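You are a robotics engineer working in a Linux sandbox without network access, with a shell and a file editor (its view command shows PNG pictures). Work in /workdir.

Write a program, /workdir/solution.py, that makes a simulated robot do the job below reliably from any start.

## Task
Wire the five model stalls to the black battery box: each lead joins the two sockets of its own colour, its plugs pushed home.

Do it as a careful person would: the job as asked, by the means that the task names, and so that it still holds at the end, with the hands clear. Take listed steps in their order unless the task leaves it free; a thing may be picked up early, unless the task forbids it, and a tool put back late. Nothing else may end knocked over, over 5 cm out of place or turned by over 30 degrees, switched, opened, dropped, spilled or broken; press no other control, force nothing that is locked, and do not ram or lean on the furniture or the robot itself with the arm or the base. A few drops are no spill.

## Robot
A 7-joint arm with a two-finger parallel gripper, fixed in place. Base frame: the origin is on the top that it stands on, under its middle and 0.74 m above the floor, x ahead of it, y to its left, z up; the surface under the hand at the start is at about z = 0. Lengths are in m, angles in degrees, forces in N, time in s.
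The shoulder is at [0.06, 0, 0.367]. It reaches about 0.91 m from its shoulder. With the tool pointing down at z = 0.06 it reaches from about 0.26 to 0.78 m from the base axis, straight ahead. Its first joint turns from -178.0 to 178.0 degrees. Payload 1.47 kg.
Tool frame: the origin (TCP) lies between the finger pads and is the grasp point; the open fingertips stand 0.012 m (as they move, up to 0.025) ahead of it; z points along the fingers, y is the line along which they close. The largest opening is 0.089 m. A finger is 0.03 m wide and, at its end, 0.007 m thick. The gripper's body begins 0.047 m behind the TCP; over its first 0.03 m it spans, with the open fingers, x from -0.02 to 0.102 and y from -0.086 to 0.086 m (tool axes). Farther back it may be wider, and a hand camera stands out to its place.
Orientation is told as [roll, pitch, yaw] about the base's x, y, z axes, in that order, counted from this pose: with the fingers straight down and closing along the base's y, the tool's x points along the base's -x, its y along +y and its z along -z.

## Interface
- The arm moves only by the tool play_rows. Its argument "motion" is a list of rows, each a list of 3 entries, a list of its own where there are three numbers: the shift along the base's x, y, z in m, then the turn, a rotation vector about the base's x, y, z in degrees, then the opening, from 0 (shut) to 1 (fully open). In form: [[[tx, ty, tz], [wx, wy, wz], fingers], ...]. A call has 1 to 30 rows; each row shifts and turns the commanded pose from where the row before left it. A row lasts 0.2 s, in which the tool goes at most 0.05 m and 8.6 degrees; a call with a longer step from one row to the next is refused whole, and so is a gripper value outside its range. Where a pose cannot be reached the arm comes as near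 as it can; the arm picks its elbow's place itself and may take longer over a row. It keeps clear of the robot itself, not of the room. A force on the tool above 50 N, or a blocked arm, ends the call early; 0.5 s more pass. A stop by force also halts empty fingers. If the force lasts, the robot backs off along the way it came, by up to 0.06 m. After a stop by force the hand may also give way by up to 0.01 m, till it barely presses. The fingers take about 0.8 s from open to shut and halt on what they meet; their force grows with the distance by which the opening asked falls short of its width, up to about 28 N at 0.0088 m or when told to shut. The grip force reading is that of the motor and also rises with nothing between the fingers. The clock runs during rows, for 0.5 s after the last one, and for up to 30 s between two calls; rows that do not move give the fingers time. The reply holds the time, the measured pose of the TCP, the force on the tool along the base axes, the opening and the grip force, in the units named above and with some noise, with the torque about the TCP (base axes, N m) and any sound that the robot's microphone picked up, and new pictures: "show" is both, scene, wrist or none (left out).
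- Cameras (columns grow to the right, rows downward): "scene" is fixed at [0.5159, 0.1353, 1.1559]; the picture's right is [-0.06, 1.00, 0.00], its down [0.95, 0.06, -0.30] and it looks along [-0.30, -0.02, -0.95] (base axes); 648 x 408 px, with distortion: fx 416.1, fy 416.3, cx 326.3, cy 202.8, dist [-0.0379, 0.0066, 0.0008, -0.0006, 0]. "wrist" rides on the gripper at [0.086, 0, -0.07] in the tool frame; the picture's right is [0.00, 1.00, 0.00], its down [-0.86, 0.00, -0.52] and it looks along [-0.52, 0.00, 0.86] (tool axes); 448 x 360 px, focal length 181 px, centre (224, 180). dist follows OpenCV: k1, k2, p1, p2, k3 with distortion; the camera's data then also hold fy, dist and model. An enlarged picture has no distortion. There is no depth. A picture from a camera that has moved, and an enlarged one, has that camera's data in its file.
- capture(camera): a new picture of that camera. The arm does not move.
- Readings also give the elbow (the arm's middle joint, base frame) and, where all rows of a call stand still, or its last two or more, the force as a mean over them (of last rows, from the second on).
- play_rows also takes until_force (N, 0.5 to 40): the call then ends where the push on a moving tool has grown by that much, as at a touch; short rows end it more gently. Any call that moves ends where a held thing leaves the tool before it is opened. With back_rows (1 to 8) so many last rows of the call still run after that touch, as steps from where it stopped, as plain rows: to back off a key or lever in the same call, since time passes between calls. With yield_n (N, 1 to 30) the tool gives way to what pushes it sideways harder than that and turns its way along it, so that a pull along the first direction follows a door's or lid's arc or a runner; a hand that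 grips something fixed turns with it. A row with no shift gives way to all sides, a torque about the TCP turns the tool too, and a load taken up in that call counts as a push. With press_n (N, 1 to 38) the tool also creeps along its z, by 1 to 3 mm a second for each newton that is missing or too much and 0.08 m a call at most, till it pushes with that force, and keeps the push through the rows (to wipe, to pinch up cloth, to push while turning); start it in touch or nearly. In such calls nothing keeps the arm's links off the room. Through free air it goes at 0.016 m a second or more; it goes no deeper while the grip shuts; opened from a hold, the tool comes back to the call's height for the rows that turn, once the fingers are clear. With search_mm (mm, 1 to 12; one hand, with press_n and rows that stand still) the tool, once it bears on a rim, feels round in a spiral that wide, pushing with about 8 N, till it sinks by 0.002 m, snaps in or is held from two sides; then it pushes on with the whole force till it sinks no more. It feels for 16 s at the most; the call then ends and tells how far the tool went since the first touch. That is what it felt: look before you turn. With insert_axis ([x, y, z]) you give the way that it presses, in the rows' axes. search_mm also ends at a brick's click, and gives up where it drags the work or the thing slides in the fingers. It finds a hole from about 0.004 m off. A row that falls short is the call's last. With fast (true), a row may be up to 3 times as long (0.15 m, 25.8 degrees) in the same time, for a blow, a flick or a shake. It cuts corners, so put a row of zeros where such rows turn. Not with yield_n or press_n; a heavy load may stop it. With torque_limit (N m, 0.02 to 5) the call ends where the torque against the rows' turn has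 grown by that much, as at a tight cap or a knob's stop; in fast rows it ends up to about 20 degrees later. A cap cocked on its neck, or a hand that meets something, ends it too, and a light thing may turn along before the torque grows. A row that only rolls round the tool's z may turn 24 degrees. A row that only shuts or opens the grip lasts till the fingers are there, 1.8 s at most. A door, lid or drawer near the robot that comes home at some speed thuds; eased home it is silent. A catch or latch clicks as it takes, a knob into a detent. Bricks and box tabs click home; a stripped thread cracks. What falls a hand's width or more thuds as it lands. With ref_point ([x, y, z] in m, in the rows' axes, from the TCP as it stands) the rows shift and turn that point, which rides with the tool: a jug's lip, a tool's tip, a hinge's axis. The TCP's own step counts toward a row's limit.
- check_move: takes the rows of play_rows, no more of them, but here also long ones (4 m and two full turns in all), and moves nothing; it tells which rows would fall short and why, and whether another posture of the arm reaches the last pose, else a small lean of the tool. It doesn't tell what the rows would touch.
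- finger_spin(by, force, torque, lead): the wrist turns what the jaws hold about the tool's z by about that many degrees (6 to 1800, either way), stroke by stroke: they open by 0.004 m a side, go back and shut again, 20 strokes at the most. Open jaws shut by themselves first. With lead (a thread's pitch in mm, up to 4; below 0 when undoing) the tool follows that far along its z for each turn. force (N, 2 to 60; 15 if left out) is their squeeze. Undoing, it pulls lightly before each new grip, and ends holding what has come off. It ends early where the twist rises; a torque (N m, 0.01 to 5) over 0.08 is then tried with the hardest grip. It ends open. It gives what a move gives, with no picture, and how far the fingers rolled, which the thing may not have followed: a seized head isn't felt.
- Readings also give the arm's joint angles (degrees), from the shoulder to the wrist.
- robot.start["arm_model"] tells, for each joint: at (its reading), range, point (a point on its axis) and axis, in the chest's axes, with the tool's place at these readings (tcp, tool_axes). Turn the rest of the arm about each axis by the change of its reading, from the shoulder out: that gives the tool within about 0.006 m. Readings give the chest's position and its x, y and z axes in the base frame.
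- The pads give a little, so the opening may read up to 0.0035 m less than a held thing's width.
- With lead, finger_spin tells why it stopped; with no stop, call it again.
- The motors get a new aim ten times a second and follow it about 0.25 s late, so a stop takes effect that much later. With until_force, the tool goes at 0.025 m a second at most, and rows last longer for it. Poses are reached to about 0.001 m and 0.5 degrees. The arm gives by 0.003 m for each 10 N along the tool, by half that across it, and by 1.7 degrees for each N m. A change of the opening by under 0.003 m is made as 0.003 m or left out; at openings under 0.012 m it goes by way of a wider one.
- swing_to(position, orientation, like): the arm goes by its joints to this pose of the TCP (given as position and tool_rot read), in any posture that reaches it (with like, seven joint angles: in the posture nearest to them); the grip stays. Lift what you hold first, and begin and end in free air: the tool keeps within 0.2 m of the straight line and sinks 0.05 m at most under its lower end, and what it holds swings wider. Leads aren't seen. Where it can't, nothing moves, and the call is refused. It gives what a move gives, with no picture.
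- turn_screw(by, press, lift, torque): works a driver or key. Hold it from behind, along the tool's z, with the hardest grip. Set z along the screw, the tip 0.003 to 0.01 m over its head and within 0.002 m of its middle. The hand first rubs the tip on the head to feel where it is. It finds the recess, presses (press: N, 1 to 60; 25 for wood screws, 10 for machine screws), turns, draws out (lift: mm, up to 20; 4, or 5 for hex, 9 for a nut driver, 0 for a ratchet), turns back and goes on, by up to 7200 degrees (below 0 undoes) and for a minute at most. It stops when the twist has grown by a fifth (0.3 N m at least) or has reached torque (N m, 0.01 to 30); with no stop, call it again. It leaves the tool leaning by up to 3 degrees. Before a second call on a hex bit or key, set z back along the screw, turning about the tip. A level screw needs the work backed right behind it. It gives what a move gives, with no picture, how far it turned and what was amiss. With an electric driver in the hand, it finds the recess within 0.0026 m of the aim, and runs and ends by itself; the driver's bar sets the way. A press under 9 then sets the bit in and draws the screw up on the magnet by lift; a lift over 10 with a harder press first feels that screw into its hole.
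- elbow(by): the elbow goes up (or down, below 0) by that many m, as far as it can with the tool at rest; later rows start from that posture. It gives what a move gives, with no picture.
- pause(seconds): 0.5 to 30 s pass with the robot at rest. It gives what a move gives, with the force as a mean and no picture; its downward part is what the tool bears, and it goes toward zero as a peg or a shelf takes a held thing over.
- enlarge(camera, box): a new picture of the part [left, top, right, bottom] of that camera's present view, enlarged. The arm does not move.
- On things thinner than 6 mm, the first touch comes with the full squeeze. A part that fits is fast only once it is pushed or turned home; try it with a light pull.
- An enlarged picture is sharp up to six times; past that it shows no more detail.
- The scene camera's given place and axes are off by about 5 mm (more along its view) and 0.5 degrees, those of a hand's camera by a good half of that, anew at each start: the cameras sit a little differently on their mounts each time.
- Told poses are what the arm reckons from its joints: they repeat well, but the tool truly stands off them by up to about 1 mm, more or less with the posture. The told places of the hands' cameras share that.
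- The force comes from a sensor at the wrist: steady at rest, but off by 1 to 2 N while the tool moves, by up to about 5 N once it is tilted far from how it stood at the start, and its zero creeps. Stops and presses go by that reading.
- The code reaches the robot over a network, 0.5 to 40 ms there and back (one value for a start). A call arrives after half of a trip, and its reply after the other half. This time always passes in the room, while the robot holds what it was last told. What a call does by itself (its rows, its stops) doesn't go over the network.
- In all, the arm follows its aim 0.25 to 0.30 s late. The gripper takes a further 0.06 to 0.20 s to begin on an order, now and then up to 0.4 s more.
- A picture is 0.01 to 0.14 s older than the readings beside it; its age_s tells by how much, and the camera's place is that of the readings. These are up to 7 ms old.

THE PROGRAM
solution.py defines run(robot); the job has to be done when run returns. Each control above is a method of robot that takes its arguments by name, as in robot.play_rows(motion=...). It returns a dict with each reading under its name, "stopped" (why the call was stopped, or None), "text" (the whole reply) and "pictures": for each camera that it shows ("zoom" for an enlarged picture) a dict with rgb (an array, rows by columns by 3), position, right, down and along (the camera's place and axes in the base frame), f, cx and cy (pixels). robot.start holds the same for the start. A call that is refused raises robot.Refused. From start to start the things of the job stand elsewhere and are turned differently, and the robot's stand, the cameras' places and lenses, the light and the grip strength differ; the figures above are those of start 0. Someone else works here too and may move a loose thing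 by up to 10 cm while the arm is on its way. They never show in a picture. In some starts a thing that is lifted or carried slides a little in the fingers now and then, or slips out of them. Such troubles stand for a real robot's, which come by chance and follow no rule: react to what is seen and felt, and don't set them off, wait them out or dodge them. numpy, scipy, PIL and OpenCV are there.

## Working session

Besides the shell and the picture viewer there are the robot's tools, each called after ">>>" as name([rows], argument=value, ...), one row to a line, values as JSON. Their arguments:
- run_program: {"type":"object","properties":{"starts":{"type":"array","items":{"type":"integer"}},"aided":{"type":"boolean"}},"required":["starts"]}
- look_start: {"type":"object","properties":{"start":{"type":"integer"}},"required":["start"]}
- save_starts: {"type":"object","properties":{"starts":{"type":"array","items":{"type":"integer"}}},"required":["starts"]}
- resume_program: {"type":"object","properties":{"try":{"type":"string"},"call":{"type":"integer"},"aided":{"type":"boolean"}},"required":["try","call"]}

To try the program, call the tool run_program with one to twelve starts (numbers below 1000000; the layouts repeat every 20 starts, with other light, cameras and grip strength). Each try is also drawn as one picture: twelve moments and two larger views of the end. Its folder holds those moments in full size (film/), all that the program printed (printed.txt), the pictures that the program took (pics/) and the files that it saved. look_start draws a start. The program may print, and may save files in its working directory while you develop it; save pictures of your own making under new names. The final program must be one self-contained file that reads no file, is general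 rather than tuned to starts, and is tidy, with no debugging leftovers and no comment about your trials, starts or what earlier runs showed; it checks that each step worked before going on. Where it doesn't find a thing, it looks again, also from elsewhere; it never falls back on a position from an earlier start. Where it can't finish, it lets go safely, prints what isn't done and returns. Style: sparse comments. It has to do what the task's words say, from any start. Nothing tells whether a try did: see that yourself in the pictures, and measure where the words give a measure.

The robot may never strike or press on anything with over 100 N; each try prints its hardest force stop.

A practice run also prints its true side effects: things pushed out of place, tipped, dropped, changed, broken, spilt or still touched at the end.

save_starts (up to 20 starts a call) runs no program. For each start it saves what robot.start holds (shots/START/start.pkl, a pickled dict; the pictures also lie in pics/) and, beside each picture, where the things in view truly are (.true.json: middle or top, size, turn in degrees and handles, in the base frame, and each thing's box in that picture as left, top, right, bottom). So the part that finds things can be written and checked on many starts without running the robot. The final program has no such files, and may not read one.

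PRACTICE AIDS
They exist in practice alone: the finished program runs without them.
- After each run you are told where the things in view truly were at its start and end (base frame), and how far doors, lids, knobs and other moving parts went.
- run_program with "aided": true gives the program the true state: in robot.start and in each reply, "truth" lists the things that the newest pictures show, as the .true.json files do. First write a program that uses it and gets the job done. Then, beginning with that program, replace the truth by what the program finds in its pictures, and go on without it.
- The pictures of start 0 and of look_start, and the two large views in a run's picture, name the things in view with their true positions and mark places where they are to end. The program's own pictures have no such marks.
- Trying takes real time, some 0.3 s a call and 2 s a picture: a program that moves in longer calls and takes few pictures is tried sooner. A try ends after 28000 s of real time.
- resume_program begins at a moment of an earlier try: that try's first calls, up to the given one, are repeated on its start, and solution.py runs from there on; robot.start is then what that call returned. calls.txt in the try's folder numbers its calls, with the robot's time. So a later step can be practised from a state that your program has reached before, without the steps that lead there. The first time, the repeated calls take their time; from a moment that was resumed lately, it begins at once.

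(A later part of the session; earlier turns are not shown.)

```bash
cd /workdir; ls; cat lg.py; grep -n "^HOLES" -A3 src/*.py
```

```text
base.py
build.py
cb.py
cb2.py
cb3.py
cb4.py
ch1.py
ch2.py
ch3.py
cl.py
cords.pkl
cu.py
dab.py
devlib.py
e1.py
e2.py
e3.py
e4.py
e5.py
e6.py
ed.py
exp1.py
exp10.py
exp11.py
exp12.py
exp13.py
exp14.py
exp2.py
exp3.py
exp4.py
exp5.py
exp6.py
exp7.py
exp8.py
exp9.py
ext.py
fin.py
g1.py
g2.py
g3.py
g4.py
geo.py
hd.py
hl.py
ins.py
ins2.py
lg.py
lint.py
mont.py
order.txt
ov.py
pics
piv.py
rep.py
runs
s2.py
s3.py
sh.py
shots
sim
smoke.py
smoke2.py
solution.py
src
src_v1
src_v2
src_v3
src_v4
src_v5
src_v6
src_v7
src_v8
src_v9
st.py
start0
sw.py
t1.py
t10.py
t11.py
t12.py
t13.py
t14.py
t15.py
t16.py
t17.py
t18.py
t19.py
t2.py
t20.py
t21.py
t22.py
t23.py
t24.py
t25.py
t26.py
t27.py
t28.py
t3.py
t30.py
t31.py
t4.py
t5.py
t6.py
t7.py
t8.py
t9.py
t_col.py
t_kin.py
top.py
topview.py
tr.py
v
wb1.py
wb2.py
wb3.py
wb4.py
wb5.py
wb6.py
import sys,re
r=sys.argv[1]; want=sys.argv[2:] 
blocks=open(f'runs/{r}/log.txt').read().split('=====')[1:]
for n,b in enumerate(blocks):
    if want and str(n) not in want: continue
    L=b.splitlines(); out=[f'{n}:'+L[0].strip()]
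    for l in L[1:]:
        w=l.split(); num=lambda s:[float(x) for x in re.findall(r'-?\d+\.?\d*(?:e-?\d+)?',s)]
        if want:
            if not l.startswith(('grasp','ways','inspect')) and not l.startswith('  # pic'): print(re.sub(r'\s+',' ',l).replace("{'until_force': ",'u').replace('stopped in row','STOP').replace('the force on the tool changed by as much as was ask','')[:175])
            continue
        if l.startswith('PLAN'): x=num(l); out.append(f'at({x[0]:.2f},{x[1]:.2f},{x[2]:.3f})a{x[3]:.0f}')
        elif l.startswith('SIGHT'): out.append('s'+w[w.index('slope')+1]+'/'+w[w.index('slope')+2])
        elif l.startswith('touch'): x=re.search(r'\] (0\.\d+) \[',L[L.index(l)+1]); out.append('o%.0f'%(1000*float(x.group(1))) if x and abs(float(x.group(1))-.012)>.0007 else '')
        elif l.startswith('  HELD'):
            x=num(l); s=f'h{x[3]:.0f}'+{'far':'F','near':'','prior':'P'}[w[2]]
            if 'tiperr' in w:
                e,da=float(w[w.index('tiperr')+1]),float(w[w.index('da')+1])
                if e>2 or abs(da)>4: s+=f'[e{e:.0f},{da:+.0f}]'
            out.append(s)
        elif l.startswith('PIVOT'): out.append('PIV%.0f'%num(l)[0]+'!'*('True' in l))
        elif l.startswith('track'):
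            m=re.search(r'merr\[(.*?)\]',l); e=max(map(abs,num(m.group(1)))) if m else 0
            if e>2: out.append(f'merr{e:.0f}')
        elif l.startswith('press'):
            P=re.findall(r'(-?\d+)@(-?[\d.]+)',l); out.append(f'p{P[0][1]}>{P[-1][1]}@{max(int(a) for a,_ in P)}'+'s'*('snap' in l))
        elif l.startswith('SEARCH'): x=num(l); out.append(f'S({x[0]:.0f},{x[1]:.0f},{x[2]:.0f})')
        elif l.startswith('push'): x=num(l); out.append(f'p{x[0]:.0f}:{x[3]:.1f}'+'s'*('snap' in l))
        elif l.startswith('DEPTH'): out.append(f'=>{w[1][0]}{w[3]}T{w[5]}')
        elif l.startswith(('STUCK','HOOKED','LOST','CRASH','FINAL','NOTE')): out.append('!'+' '.join(w[1:] if l.startswith(('STUCK','NOTE')) else w).replace('the ','')[:200 if l.startswith('FINAL') else 50])
        elif 'play_' in l and 'stopped in row' in l and 'as much as' not in l and 'press_n' not in l: out.append('#'+w[1]+'HARD')
    print(' '.join(out))
src/see.py:128:HOLES = np.vstack([BOX_HOLES, STALL_HOLES])
src/see.py-129-ROOFS = np.array([[0.073, 0.064 * k, 0.075] for k in SLOTS])
src/see.py-130-
src/see.py-131-
```

```bash
cd /workdir && for r in runs/041* runs/042*; do echo $r $(grep -m1 '^sockets' $r/log.txt | cut -c1-110) $(grep -m1 '^calibrate' $r/log.txt | tr -s ' ' | cut -c1-0 2>/dev/null); grep -E '^=====' $r/log.txt | awk '{print $2}' | uniq | tr '\n' ' '; grep -m1 '^model' $r/log.txt; done 2>&1 | cut -c1-200 | head -60; grep -E '^plugs' runs/041_start62/log.txt | head -8 | cut -c1-200
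```

```text
runs/041_start41 sockets {'white': (3, 5), 'red': (2, 9), 'yellow': (1, 8), 'green': (4, 7), 'blue': (0, 6)}
yellow white red green blue model [0.259 0.105 0.   ] 0.7000001
runs/041_start44 sockets {'white': (3, 5), 'red': (2, 9), 'yellow': (1, 8), 'green': (4, 7), 'blue': (0, 6)}
white yellow red green blue model [0.331 0.048 0.   ] 0.7000001
runs/041_start47 sockets {'white': (3, 5), 'red': (2, 9), 'yellow': (1, 8), 'green': (4, 7), 'blue': (0, 6)}
white yellow red green blue model [0.265 0.087 0.   ] 0.69786423
runs/041_start51 sockets {'white': (3, 5), 'red': (2, 9), 'yellow': (1, 8), 'green': (4, 7), 'blue': (0, 6)}
yellow white red green blue model [ 0.247   0.093  -0.0785] 0.7000001
runs/041_start53 sockets {'white': (3, 5), 'red': (2, 9), 'yellow': (1, 8), 'green': (4, 7), 'blue': (0, 6)}
yellow white red green blue model [0.268  0.045  0.0524] 0.7000001
runs/041_start54 sockets {'white': (3, 5), 'red': (2, 9), 'yellow': (1, 8), 'green': (4, 7), 'blue': (0, 6)}
white yellow red green blue model [0.256  0.048  0.0524] 0.7000001
runs/041_start55 sockets {'white': (3, 5), 'red': (2, 9), 'yellow': (1, 8), 'green': (4, 7), 'blue': (0, 6)}
yellow white red green blue model [0.265 0.003 0.   ] 0.7000001
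runs/041_start56 sockets {'white': (3, 5), 'red': (2, 9), 'yellow': (1, 8), 'green': (4, 7), 'blue': (0, 6)}
white yellow red green blue model [0.262  0.093  0.0262] 0.6990709
runs/041_start57 sockets {'white': (3, 5), 'red': (2, 9), 'yellow': (1, 8), 'green': (4, 7), 'blue': (0, 6)}
white yellow red green blue model [0.229 0.099 0.   ] 0.6961927
runs/041_start59 sockets {'white': (3, 5), 'red': (2, 9), 'yellow': (1, 8), 'green': (4, 7), 'blue': (0, 6)}
white yellow red green blue model [ 0.274  -0.051  -0.0262] 0.6982741
runs/041_start62 sockets {'white': (3, 5), 'red': (2, 9), 'yellow': (1, 8), 'green': (4, 7), 'blue': (0, 6)}
white yellow red green blue model [0.232 0.105 0.   ] 0.7000001
runs/041_start72 sockets {'white': (3, 5), 'red': (2, 9), 'yellow': (1, 8), 'green': (4, 7), 'blue': (0, 6)}
yellow white red green blue model [0.235  0.09   0.0262] 0.69770545
runs/042_start102 sockets {'white': (3, 5), 'red': (2, 9), 'yellow': (1, 8), 'green': (4, 7), 'blue': (0, 6)}
white yellow green red blue model [0.232  0.102  0.0262] 0.68869114
runs/042_start60 sockets {'white': (3, 5), 'red': (2, 9), 'yellow': (1, 8), 'green': (4, 7), 'blue': (0, 6)}
white yellow green red blue model [ 0.274  -0.051  -0.0262] 0.7000001
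runs/042_start63 sockets {'white': (3, 5), 'red': (2, 9), 'yellow': (1, 8), 'green': (4, 7), 'blue': (0, 6)}
white yellow green red blue model [ 0.274  -0.006   0.0262] 0.7000001
runs/042_start66 sockets {'white': (3, 5), 'red': (2, 9), 'yellow': (1, 8), 'green': (4, 7), 'blue': (0, 6)}
white yellow green red blue model [ 0.265  -0.057  -0.0262] 0.7000001
runs/042_start69 sockets {'white': (3, 5), 'red': (2, 9), 'yellow': (1, 8), 'green': (4, 7), 'blue': (0, 6)}
white yellow green red blue model [ 0.283   0.054  -0.0262] 0.7000001
runs/042_start71 sockets {'white': (3, 5), 'red': (2, 9), 'yellow': (1, 8), 'green': (4, 7), 'blue': (0, 6)}
white yellow green red blue model [ 0.25    0.096  -0.0524] 0.7000001
runs/042_start74 sockets {'white': (3, 5), 'red': (2, 9), 'yellow': (1, 8), 'green': (4, 7), 'blue': (0, 6)}
white yellow green red blue model [0.256  0.048  0.0524] 0.6822571
runs/042_start77 sockets {'white': (3, 5), 'red': (2, 9), 'yellow': (1, 8), 'green': (4, 7), 'blue': (0, 6)}
white yellow green red blue model [ 0.232   0.099  -0.0524] 0.7000001
runs/042_start78 sockets {'white': (3, 5), 'red': (2, 9), 'yellow': (1, 8), 'green': (4, 7), 'blue': (0, 6)}
white yellow green red blue model [0.28 0.   0.  ] 0.7000001
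runs/042_start82 sockets {'white': (3, 5), 'red': (2, 9), 'yellow': (1, 8), 'green': (4, 7), 'blue': (0, 6)}
white yellow green red blue model [0.235 0.102 0.   ] 0.6993947
runs/042_start92 sockets {'white': (3, 5), 'red': (2, 9), 'yellow': (1, 8), 'green': (4, 7), 'blue': (0, 6)}
white yellow green red blue model [0.232  0.093  0.0524] 0.69827867
runs/042_start97 sockets {'white': (3, 5), 'red': (2, 9), 'yellow': (1, 8), 'green': (4, 7), 'blue': (0, 6)}
white yellow green red blue model [0.235 0.099 0.   ] 0.69545424
plugs white [(array([0.16 , 0.357, 0.02 ]), 177, 8, 0.92, 'err[1.5 1.3 0.5]mm 8deg'), (array([0.159, 0.315, 0.02 ]), 177, 7, 0.91, 'err[ 1.2  1.2 -0.1]mm 8deg')]
plugs red [(array([0.158, 0.395, 0.017]), -177, -7, 0.89, 'err[-0.1  0.6 -3.3]mm 8deg'), (array([0.158, 0.437, 0.017]), -179, -4, 0.89, 'err[ 0.2  0.9 -3. ]mm 5deg')]
plugs yellow []
plugs green []
plugs blue [(array([0.159, 0.475, 0.019]), 180, 0, 0.92, 'err[ 0.8  1.4 -1.3]mm 0deg'), (array([0.159, 0.517, 0.019]), 180, 0, 0.92, 'err[ 1.1  1.3 -0.9]mm 0deg')]
plugs yellow [(array([ 0.153, -0.183,  0.02 ]), -174, 1, 0.83, 'err[ 2.2  0.6 -0.1]mm 1deg'), (array([ 0.149, -0.141,  0.019]), -176, -2, 0.76, 'err[ 2.   0.9 -1.1]mm 2deg')]
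plugs green [(array([ 0.16 , -0.267,  0.02 ]), -175, 3, 0.93, 'err[1.7 1.2 0.4]mm 3deg'), (array([ 0.156, -0.225,  0.02 ]), -175, 2, 0.93, 'err[1.9 0.9 0.4]mm 2deg')]
plugs white [(array([0.159, 0.315, 0.021]), 180, 4, 0.93, 'err[1.3 1.4 0.9]mm 4deg'), (array([0.159, 0.357, 0.021]), -180, 3, 0.93, 'err[1.3 1.1 1.2]mm 3deg')]
```

```bash
cd /workdir && for r in runs/035* runs/041* runs/042*; do python3 lg.py $(basename $r) | grep -E 'a27 ' | sed "s/^/$(basename $r) /" | cut -c1-190; done | head -24; echo; for r in runs/041* runs/042*; do python3 lg.py $(basename $r) | grep -E 'red \[2, 9\]' | sed "s/^/$(basename $r | cut -c2-3,10-) /" | cut -c1-130; done
```

```text
041_start56 0:white [3, 5] 56.4 at(0.20,0.31,0.020)a27 s-1/0.97  h26 !arm was held back on its way with white plug

4141 4:red [2, 9] 418.3 at(0.21,0.39,0.020)a30 s-6/0.95  h30 h30[e2,-1] h29[e2,-0] p-3.6>-11.3@18s =>T-0.5/0.38T-0
4144 4:red [2, 9] 412.0 at(0.20,0.34,0.020)a30 s-3/0.95  h30 h30 h29 p-3.1>-10.7@17s =>T-0.6/0.36T1
4147 4:red [2, 9] 417.7 at(0.20,0.37,0.020)a30 s-2/0.94  h29 h31 h28 p-0.8>-5.6@14 p-5.6>-10.4@18s =>T-0.9/0.30T-0
4151 4:red [2, 9] 419.8 at(0.16,0.39,0.020)a30 s-4/0.94  h29 h29 h28 p-2.1>-6.7@12 p-6.7>-10.4@14s =>T-1.2/0.33T-0
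4153 4:red [2, 9] 399.2 at(0.21,0.34,0.020)a30 s-4/0.94  h30 h31[e2,-0] h29[e2,-1] p-2.1>-10.7@17s =>T-0.2/0.34T-0
4154 4:red [2, 9] 408.8 at(0.21,0.34,0.020)a30 s-3/0.93  h29 h30 h29 p-1.3>-10.0@13s =>T-0.7/0.36T-0
4155 4:red [2, 9] 432.4 at(0.21,0.29,0.020)a30 s-3/0.95  h29 h31 h29 p-2.4>-6.2@14 p-6.2>-10.4@14s =>T-1.4/0.35T-0
4156 5:red [2, 9] 585.3 at(0.21,0.39,0.020)a30 s-3/0.94  h29 h30[e2,-1] h31[e3,-1] p-1.6>-6.5@13 p-6.5>-11.2@18s =>T-1.6/0.39T-0
4157 4:red [2, 9] 433.1 at(0.18,0.39,0.020)a30 s-5/0.93  h30 h31 h31P p-0.9>-5.9@13 p-5.9>-10.3@14s =>T0.3/0.37T-0
4159 4:red [2, 9] 440.1 at(0.16,0.24,0.020)a30 s-3/0.95  h29 h31 h30 p-1.3>-5.9@13 p-5.9>-10.8@18s =>T-1.7/0.35T-0
4162 5:red [2, 9] 446.6 at(0.16,0.39,0.020)a30 s-3/0.94  h29 h29 h29P p-2.8>-10.5@18s =>T-0.8/0.32T1
4172 4:red [2, 9] 407.2 at(0.15,0.40,0.020)a30 s-1/0.93  h29 h30 h28 p-0.5>-5.0@13 p-5.0>-10.3@22s =>T0.4/0.33T-0
42102 7:red [2, 9] 777.3 at(0.16,0.40,0.020)a30 s-2/0.93  h30 h31 h31 h32 p-0.8>-6.3@13 p-6.3>-10.5@14s =>T0.1/0.36T-0
4260 7:red [2, 9] 851.1 at(0.21,0.24,0.020)a30 s-4/0.93  h30 h32[e4,-5] h32[e3,-5] h35[e2,-2] !arm finds no way with red plug
4260 8:red [2, 9] 954.0 at(0.30,0.18,0.020)a100 s1/0.94  h101 h98 PIV-7 h29 h29 h30 p-2.4>-9.8@15s =>T0.3/0.45T-0
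4263 6:red [2, 9] 609.5 at(0.20,0.29,0.020)a30 s2/0.96  h30 h30 h28 p-1.4>-5.6@12 p-5.6>-9.9@16s =>T-0.9/0.34T-0
4266 6:red [2, 9] 604.8 at(0.22,0.25,0.020)a30 s-4/0.96  h29 h28 h28P[e2,-3] p-1.7>-1.8@17 p-3.1>-10.7@17s =>T0.5/0.36T-0
4269 6:red [2, 9] 592.6 at(0.21,0.34,0.020)a30 s-3/0.95  h30 h31[e2,-0] h29[e3,-2] p-3.7>-11.0@18s =>T-0.3/0.33T-0
4271 6:red [2, 9] 617.5 at(0.16,0.40,0.020)a30 s-3/0.94  h30 h29 h28 p-2.1>-6.0@14 p-6.0>-10.4@14s =>T-0.2/0.27T-0
4274 6:red [2, 9] 607.1 at(0.21,0.34,0.020)a30 s-4/0.94  h29 h29 h28[e2,+1] p-2.1>-10.8@15s =>T-2.8/0.35T-0
4277 6:red [2, 9] 586.7 at(0.18,0.39,0.020)a30 s-3/0.93  h30 h30 h30 p-2.1>-6.1@13 p-6.1>-10.6@15s =>T-0.2/0.30T-0
4278 6:red [2, 9] 622.9 at(0.21,0.30,0.020)a30 s4/0.95  h29 h28 h29 merr2 p-2.8>-11.1@15s =>T-1.3/0.33T-0
4282 7:red [2, 9] 617.6 at(0.16,0.39,0.020)a30 s-2/0.93  h29 h33[e2,-3] h34 PIV-8 h32[e4,-4] merr2 h33[e2,-3] PIV-8 h31[e5,-5] mer
4282 8:red [2, 9] 776.2 at(0.26,0.31,0.020)a90 s13/0.94  h83F[e3,+4] h86 PIV-6 h25[e2,-0] h25 h25 p-1.1>-4.5@12 p-4.5>-10.1@22s =>
4292 6:red [2, 9] 609.4 at(0.15,0.40,0.020)a30 s-4/0.95  h30 h32 h32 !arm finds no way with red plug
4292 7:red [2, 9] 699.4 at(0.23,0.35,0.028)a59 s37/0.96 o17 h54 h54 PIV-4 h21 h21 h22[e3,-2] p-3.4>-6.6@16 p-6.6>-13.7@22s =>T-0.1
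4297 6:red [2, 9] 607.9 at(0.18,0.40,0.020)a30 s-3/0.94  h29 h32[e3,-1] h32[e3,-0] p-2.1>-2.2@10 p-2.5>-6.6@13 p-6.6>-11.6@20s =>T
```

```bash
cd /workdir && python3 lg.py 041_start56 0 | head -40 | cut -c1-170; python3 lg.py 042_start92 6 | tail -22 | cut -c1-170
```

```text
 # 37 swing 64.8 [0.235, 0.3438, 0.2702] [ 61 -12 2 139 1 53 48] 0.0888 [-0.4, 0.1, -0.1] g 0.0 
 # 38 play_ 66.0 [0.215, 0.4218, 0.2697] [ 63 0 7 127 0 53 55] 0.0888 [-0.2, 0.1, -0.1] g 0.1 
 # 40 play_ 67.6 [0.2566, 0.2664, 0.2699] [ 57 -23 -3 149 -1 54 40] 0.0888 [-0.3, -0.1, -0.2] g 0.0 
plugs white [(array([0.202, 0.356, 0.021]), 178, 4, 0.93, 'err[ 0.4 -0.2 0.8]mm 4deg'), (array([0.201, 0.314, 0.021]), 178, 4, 0.93, 'err[ 0.4 -0. 1.2]mm 4deg')]
PLAN [0.201 0.314 0.02 ] 27 [ 37. 51. 3. 109. 36. 77. -165.] 1.5
 # 42 swing 74.5 [0.2213, 0.3125, 0.2496] [ 31 21 7 117 34 96 -152] 0.0888 [-0.5, 0.3, 0.4] g 0.1 
 # 43 play_ 76.0 [0.2212, 0.3131, 0.1993] [ 34 27 5 117 34 91 -156] 0.0236 [-0.2, 0.2, 0.4] g 0.1 
 # 44 play_ 78.1 [0.3367, 0.2689, 0.1996] [ 25 38 2 97 26 102 -159] 0.0236 [-0.3, 0.3, 0.7] g 0.0 
 # 46 play_ 79.4 [0.3395, 0.3496, 0.1996] [ 30 46 4 84 30 104 -151] 0.0236 [-0.1, 0.3, 0.3] g 0.1 
 # 48 play_ 80.8 [0.2196, 0.3139, 0.1986] [ 34 27 5 118 34 90 -156] 0.0236 [-0.3, 0.3, 0.7] g 0.0 
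SIGHT [-0.1 0.1 2.2] 1 slope -1 0.97 err[0.3 0.1 2.2]mm 1deg
 # 49 play_ 83.1 [0.2199, 0.3137, 0.0591] [ 35 48 5 110 34 79 -163] 0.0236 [-0.1, 0.0, 0.5] g 0.1 
 # 50 play_ u3} 85.2 [0.2199, 0.314, 0.0383] [ 36 52 5 109 34 78 -164] 0.0236 [0.0, 0.0, 0.5] g 0.1 
 # 51 play_ 86.0 [0.2195, 0.3138, 0.0407] [ 35 51 5 109 34 78 -164] 0.0236 [-0.3, 0.2, 0.4] g 0.0 
touch False [-1.2 0.3 -0.4]
 # 52 play_ 87.2 [0.2196, 0.3139, 0.0407] [ 35 51 5 109 34 78 -164] 0.012 [-0.1, 0.1, 0.6] g 28.3 
 HELD (-9.1,1.0,24.5,26) near 0.46 0.48 true(-10.3,0.6,25.9,26) tiperr 1.7 da -0 prior (-8.1,-0.0,25.6,27) near (-9.1,1.0,24.5,26) far (-8.7,1.0,24.1,24) lean 64 side 178
 # 55 play_ 94.3 [0.3425, 0.3474, 0.5824] [ 34 21 25 45 -5 127 16] 0.012 [-0.4, 0.0, -0.3] g 28.0 
 # 56 play_ 96.6 [0.3659, 0.3517, 0.5782] [ 34 33 21 28 4 135 49] 0.012 [0.0, 0.2, -0.1] g 28.0 
 # 57 play_ 98.1 [0.3561, 0.3037, 0.4711] [ 23 2 19 90 7 102 35] 0.012 [-0.3, 0.0, -0.3] g 27.4 
STUCK the arm was held back on its way with the white plug
 # 60 play_ u3.5} 99.7 [0.356, 0.3036, 0.4713] [ 22 1 19 90 8 101 34] 0.012 [-0.4, -0.1, -0.3] g 27.6 
 # 61 play_ u3.5} 100.4 [0.3562, 0.3037, 0.4714] [ 22 1 19 90 8 101 34] 0.012 [-0.5, -0.1, -0.4] g 28.5 
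 # 62 play_ u3.5} 101.2 [0.3562, 0.3037, 0.4714] [ 22 1 19 90 8 101 34] 0.012 [-0.4, -0.1, -0.5] g 28.1 
 # 63 play_ u3.5} 102.0 [0.3562, 0.3037, 0.4714] [ 22 1 19 90 8 101 34] 0.012 [-0.5, -0.1, -0.5] g 28.4 
 # 64 play_ u3.5} 105.4 [0.3411, 0.3213, 0.402] [ 25 -1 21 104 5 88 21] 0.012 [-0.2, 0.0, -0.2] g 28.1 
 # 65 play_ u3.5} 108.9 [0.3242, 0.3376, 0.3333] [ 27 -2 24 116 2 73 10] 0.012 [-0.2, -0.1, -0.1] g 28.0 
 # 66 play_ u3.5} 113.2 [0.3093, 0.3523, 0.2641] [ 29 0 26 127 0 57 -2] 0.012 [-0.4, -0.1, -0.1] g 27.7 
 # 67 play_ u3.5} 116.6 [0.2925, 0.3661, 0.1946] [ 31 6 27 135 -4 40 -13] 0.012 [-0.4, -0.1, -0.4] g 27.4 
 # 68 play_ u3.5} 118.4 [0.2933, 0.3655, 0.1655] [ 31 10 26 136 -7 36 -10] 0.012 [-0.3, 0.0, -0.1] g 28.4 
 # 69 play_ u3.5} 120.1 [0.2933, 0.3659, 0.1373] [ 32 15 24 136 -11 31 -8] 0.012 [-0.2, -0.3, 0.0] g 27.9 
 # 70 play_ u3.5} 121.8 [0.2933, 0.3656, 0.1084] [ 34 19 22 136 -15 27 -5] 0.012 [0.0, -0.2, 0.1] g 27.6 
 # 71 play_ u3.5} 123.5 [0.2932, 0.3653, 0.0801] [ 36 24 19 135 -19 23 -2] 0.012 [-0.2, -0.3, 0.0] g 27.7 
 # 72 play_ u3.5} 124.3 [0.2934, 0.3652, 0.0778] [ 36 24 19 135 -20 23 -2] 0.012 [-0.3, 0.0, 0.1] g 27.7 
 # 73 play_ u3.5} 125.0 [0.2934, 0.3656, 0.0748] [ 37 25 18 135 -20 22 -1] 0.012 [-0.4, -0.3, 0.1] g 27.9 
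 # 74 play_ u3.5} 125.8 [0.2936, 0.3659, 0.0728] [ 37 25 18 135 -20 22 -1] 0.012 [-0.3, -0.1, -0.2] g 27.5 
 # 75 play_ u3.5} 126.6 [0.2936, 0.366, 0.07] [ 37 26 18 135 -20 22 -1] 0.012 [-0.2, 0.1, -0.2] g 28.5 
 # 76 play_ u2.5} 128.1 [0.2934, 0.366, 0.0606] [ 38 28 17 134 -22 21 0] 0.012 [-0.5, -0.4, 0.6] g 28.8 STOP 5: ed; the commanded pos
 # 77 play_ 129.0 [0.2934, 0.3659, 0.0605] [ 38 28 17 134 -22 21 0] 0.02 [-0.3, -0.2, -0.1] g 0.1 
 # 78 play_ u3.5} 132.4 [0.2939, 0.366, 0.1306] [ 32 16 24 136 -12 30 -7] 0.02 [-0.2, 0.0, -0.1] g 0.1 
STUCK the arm finds no way with the red plug
 # 476 play_ u3.5} 661.0 [0.2165, 0.0732, 0.1592] [ 11 -20 -10 169 20 57 26] 0.012 [0.1, 0.2, 0.0] g 28.2 
 # 477 play_ u3.5} 662.0 [0.2162, 0.0733, 0.1695] [ 10 -23 -10 169 19 60 27] 0.012 [0.1, -0.1, 0.0] g 28.0 
 # 478 play_ u3.5} 663.0 [0.216, 0.073, 0.1798] [ 10 -25 -9 168 18 62 28] 0.012 [0.1, 0.1, 0.1] g 28.1 
 # 479 play_ u3.5} 664.0 [0.2159, 0.0731, 0.1894] [ 10 -27 -9 168 17 65 29] 0.012 [-0.2, 0.4, 0.1] g 28.4 
 # 480 play_ u3.5} 667.7 [0.2238, 0.151, 0.1937] [ 26 -26 7 164 18 57 28] 0.012 [-0.3, 0.0, 0.0] g 27.8 
 # 481 play_ u3.5} 671.2 [0.2266, 0.224, 0.1963] [ 36 -22 17 160 12 46 20] 0.012 [-0.3, -0.3, 0.0] g 27.9 
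 # 482 play_ u3.5} 674.5 [0.2278, 0.2902, 0.1995] [ 43 -18 19 161 10 30 0] 0.012 [-0.3, -0.3, -0.3] g 28.1 
 # 483 play_ u3.5} 677.5 [0.2326, 0.3516, 0.1993] [ 60 -10 5 158 29 14 -45] 0.012 [0.0, -0.2, -0.1] g 27.1 
 # 484 play_ u3.5} 679.2 [0.2325, 0.3518, 0.1709] [ 64 -4 4 158 39 8 -53] 0.012 [-0.1, 0.3, 0.1] g 27.8 
 # 485 play_ u3.5} 680.9 [0.2324, 0.3517, 0.1419] [ 66 4 5 154 61 5 -73] 0.012 [-0.3, 0.2, 0.0] g 28.1 
 # 486 play_ u3.5} 682.7 [0.2326, 0.3516, 0.113] [ 68 11 4 149 86 3 -96] 0.012 [-0.2, 0.2, 0.0] g 28.2 
 # 487 play_ u3.5} 684.4 [0.2328, 0.3521, 0.0848] [ 69 18 3 143 106 3 -117] 0.012 [-0.3, 0.1, 0.1] g 27.9 
 # 488 play_ u3.5} 685.2 [0.2327, 0.3518, 0.0819] [ 70 19 2 143 108 4 -119] 0.012 [-0.2, -0.2, -0.3] g 28.2 
 # 489 play_ u3.5} 686.0 [0.2324, 0.3515, 0.0791] [ 70 20 2 142 110 4 -121] 0.012 [-0.2, 0.1, 0.1] g 27.7 
 # 490 play_ u3.5} 686.7 [0.2325, 0.3518, 0.0768] [ 70 20 1 142 111 4 -122] 0.012 [-0.1, 0.2, -0.1] g 27.8 
 # 491 play_ u3.5} 687.5 [0.2326, 0.3518, 0.0749] [ 71 20 1 142 112 4 -123] 0.012 [-0.2, 0.2, -0.1] g 27.9 
 # 492 play_ u2.5} 689.3 [0.2328, 0.3521, 0.0574] [ 74 24 -3 139 119 6 -130] 0.012 [-0.3, -0.1, 0.5] g 28.1 STOP 6: ed; the commanded pos
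 # 493 play_ 690.3 [0.2328, 0.3521, 0.0574] [ 74 24 -3 139 119 6 -130] 0.02 [-0.1, 0.1, 0.1] g 0.0 
 # 494 play_ u3.5} 693.7 [0.23, 0.3276, 0.1229] [ 68 6 4 154 87 4 -98] 0.02 [-0.1, 0.0, 0.0] g 0.0 
 # 495 play_ u3.5} 699.4 [0.2294, 0.3274, 0.2502] [ 52 -24 10 160 26 28 -43] 0.02 [0.1, 0.1, 0.0] g 0.2 
6:red [2, 9] 609.4
```

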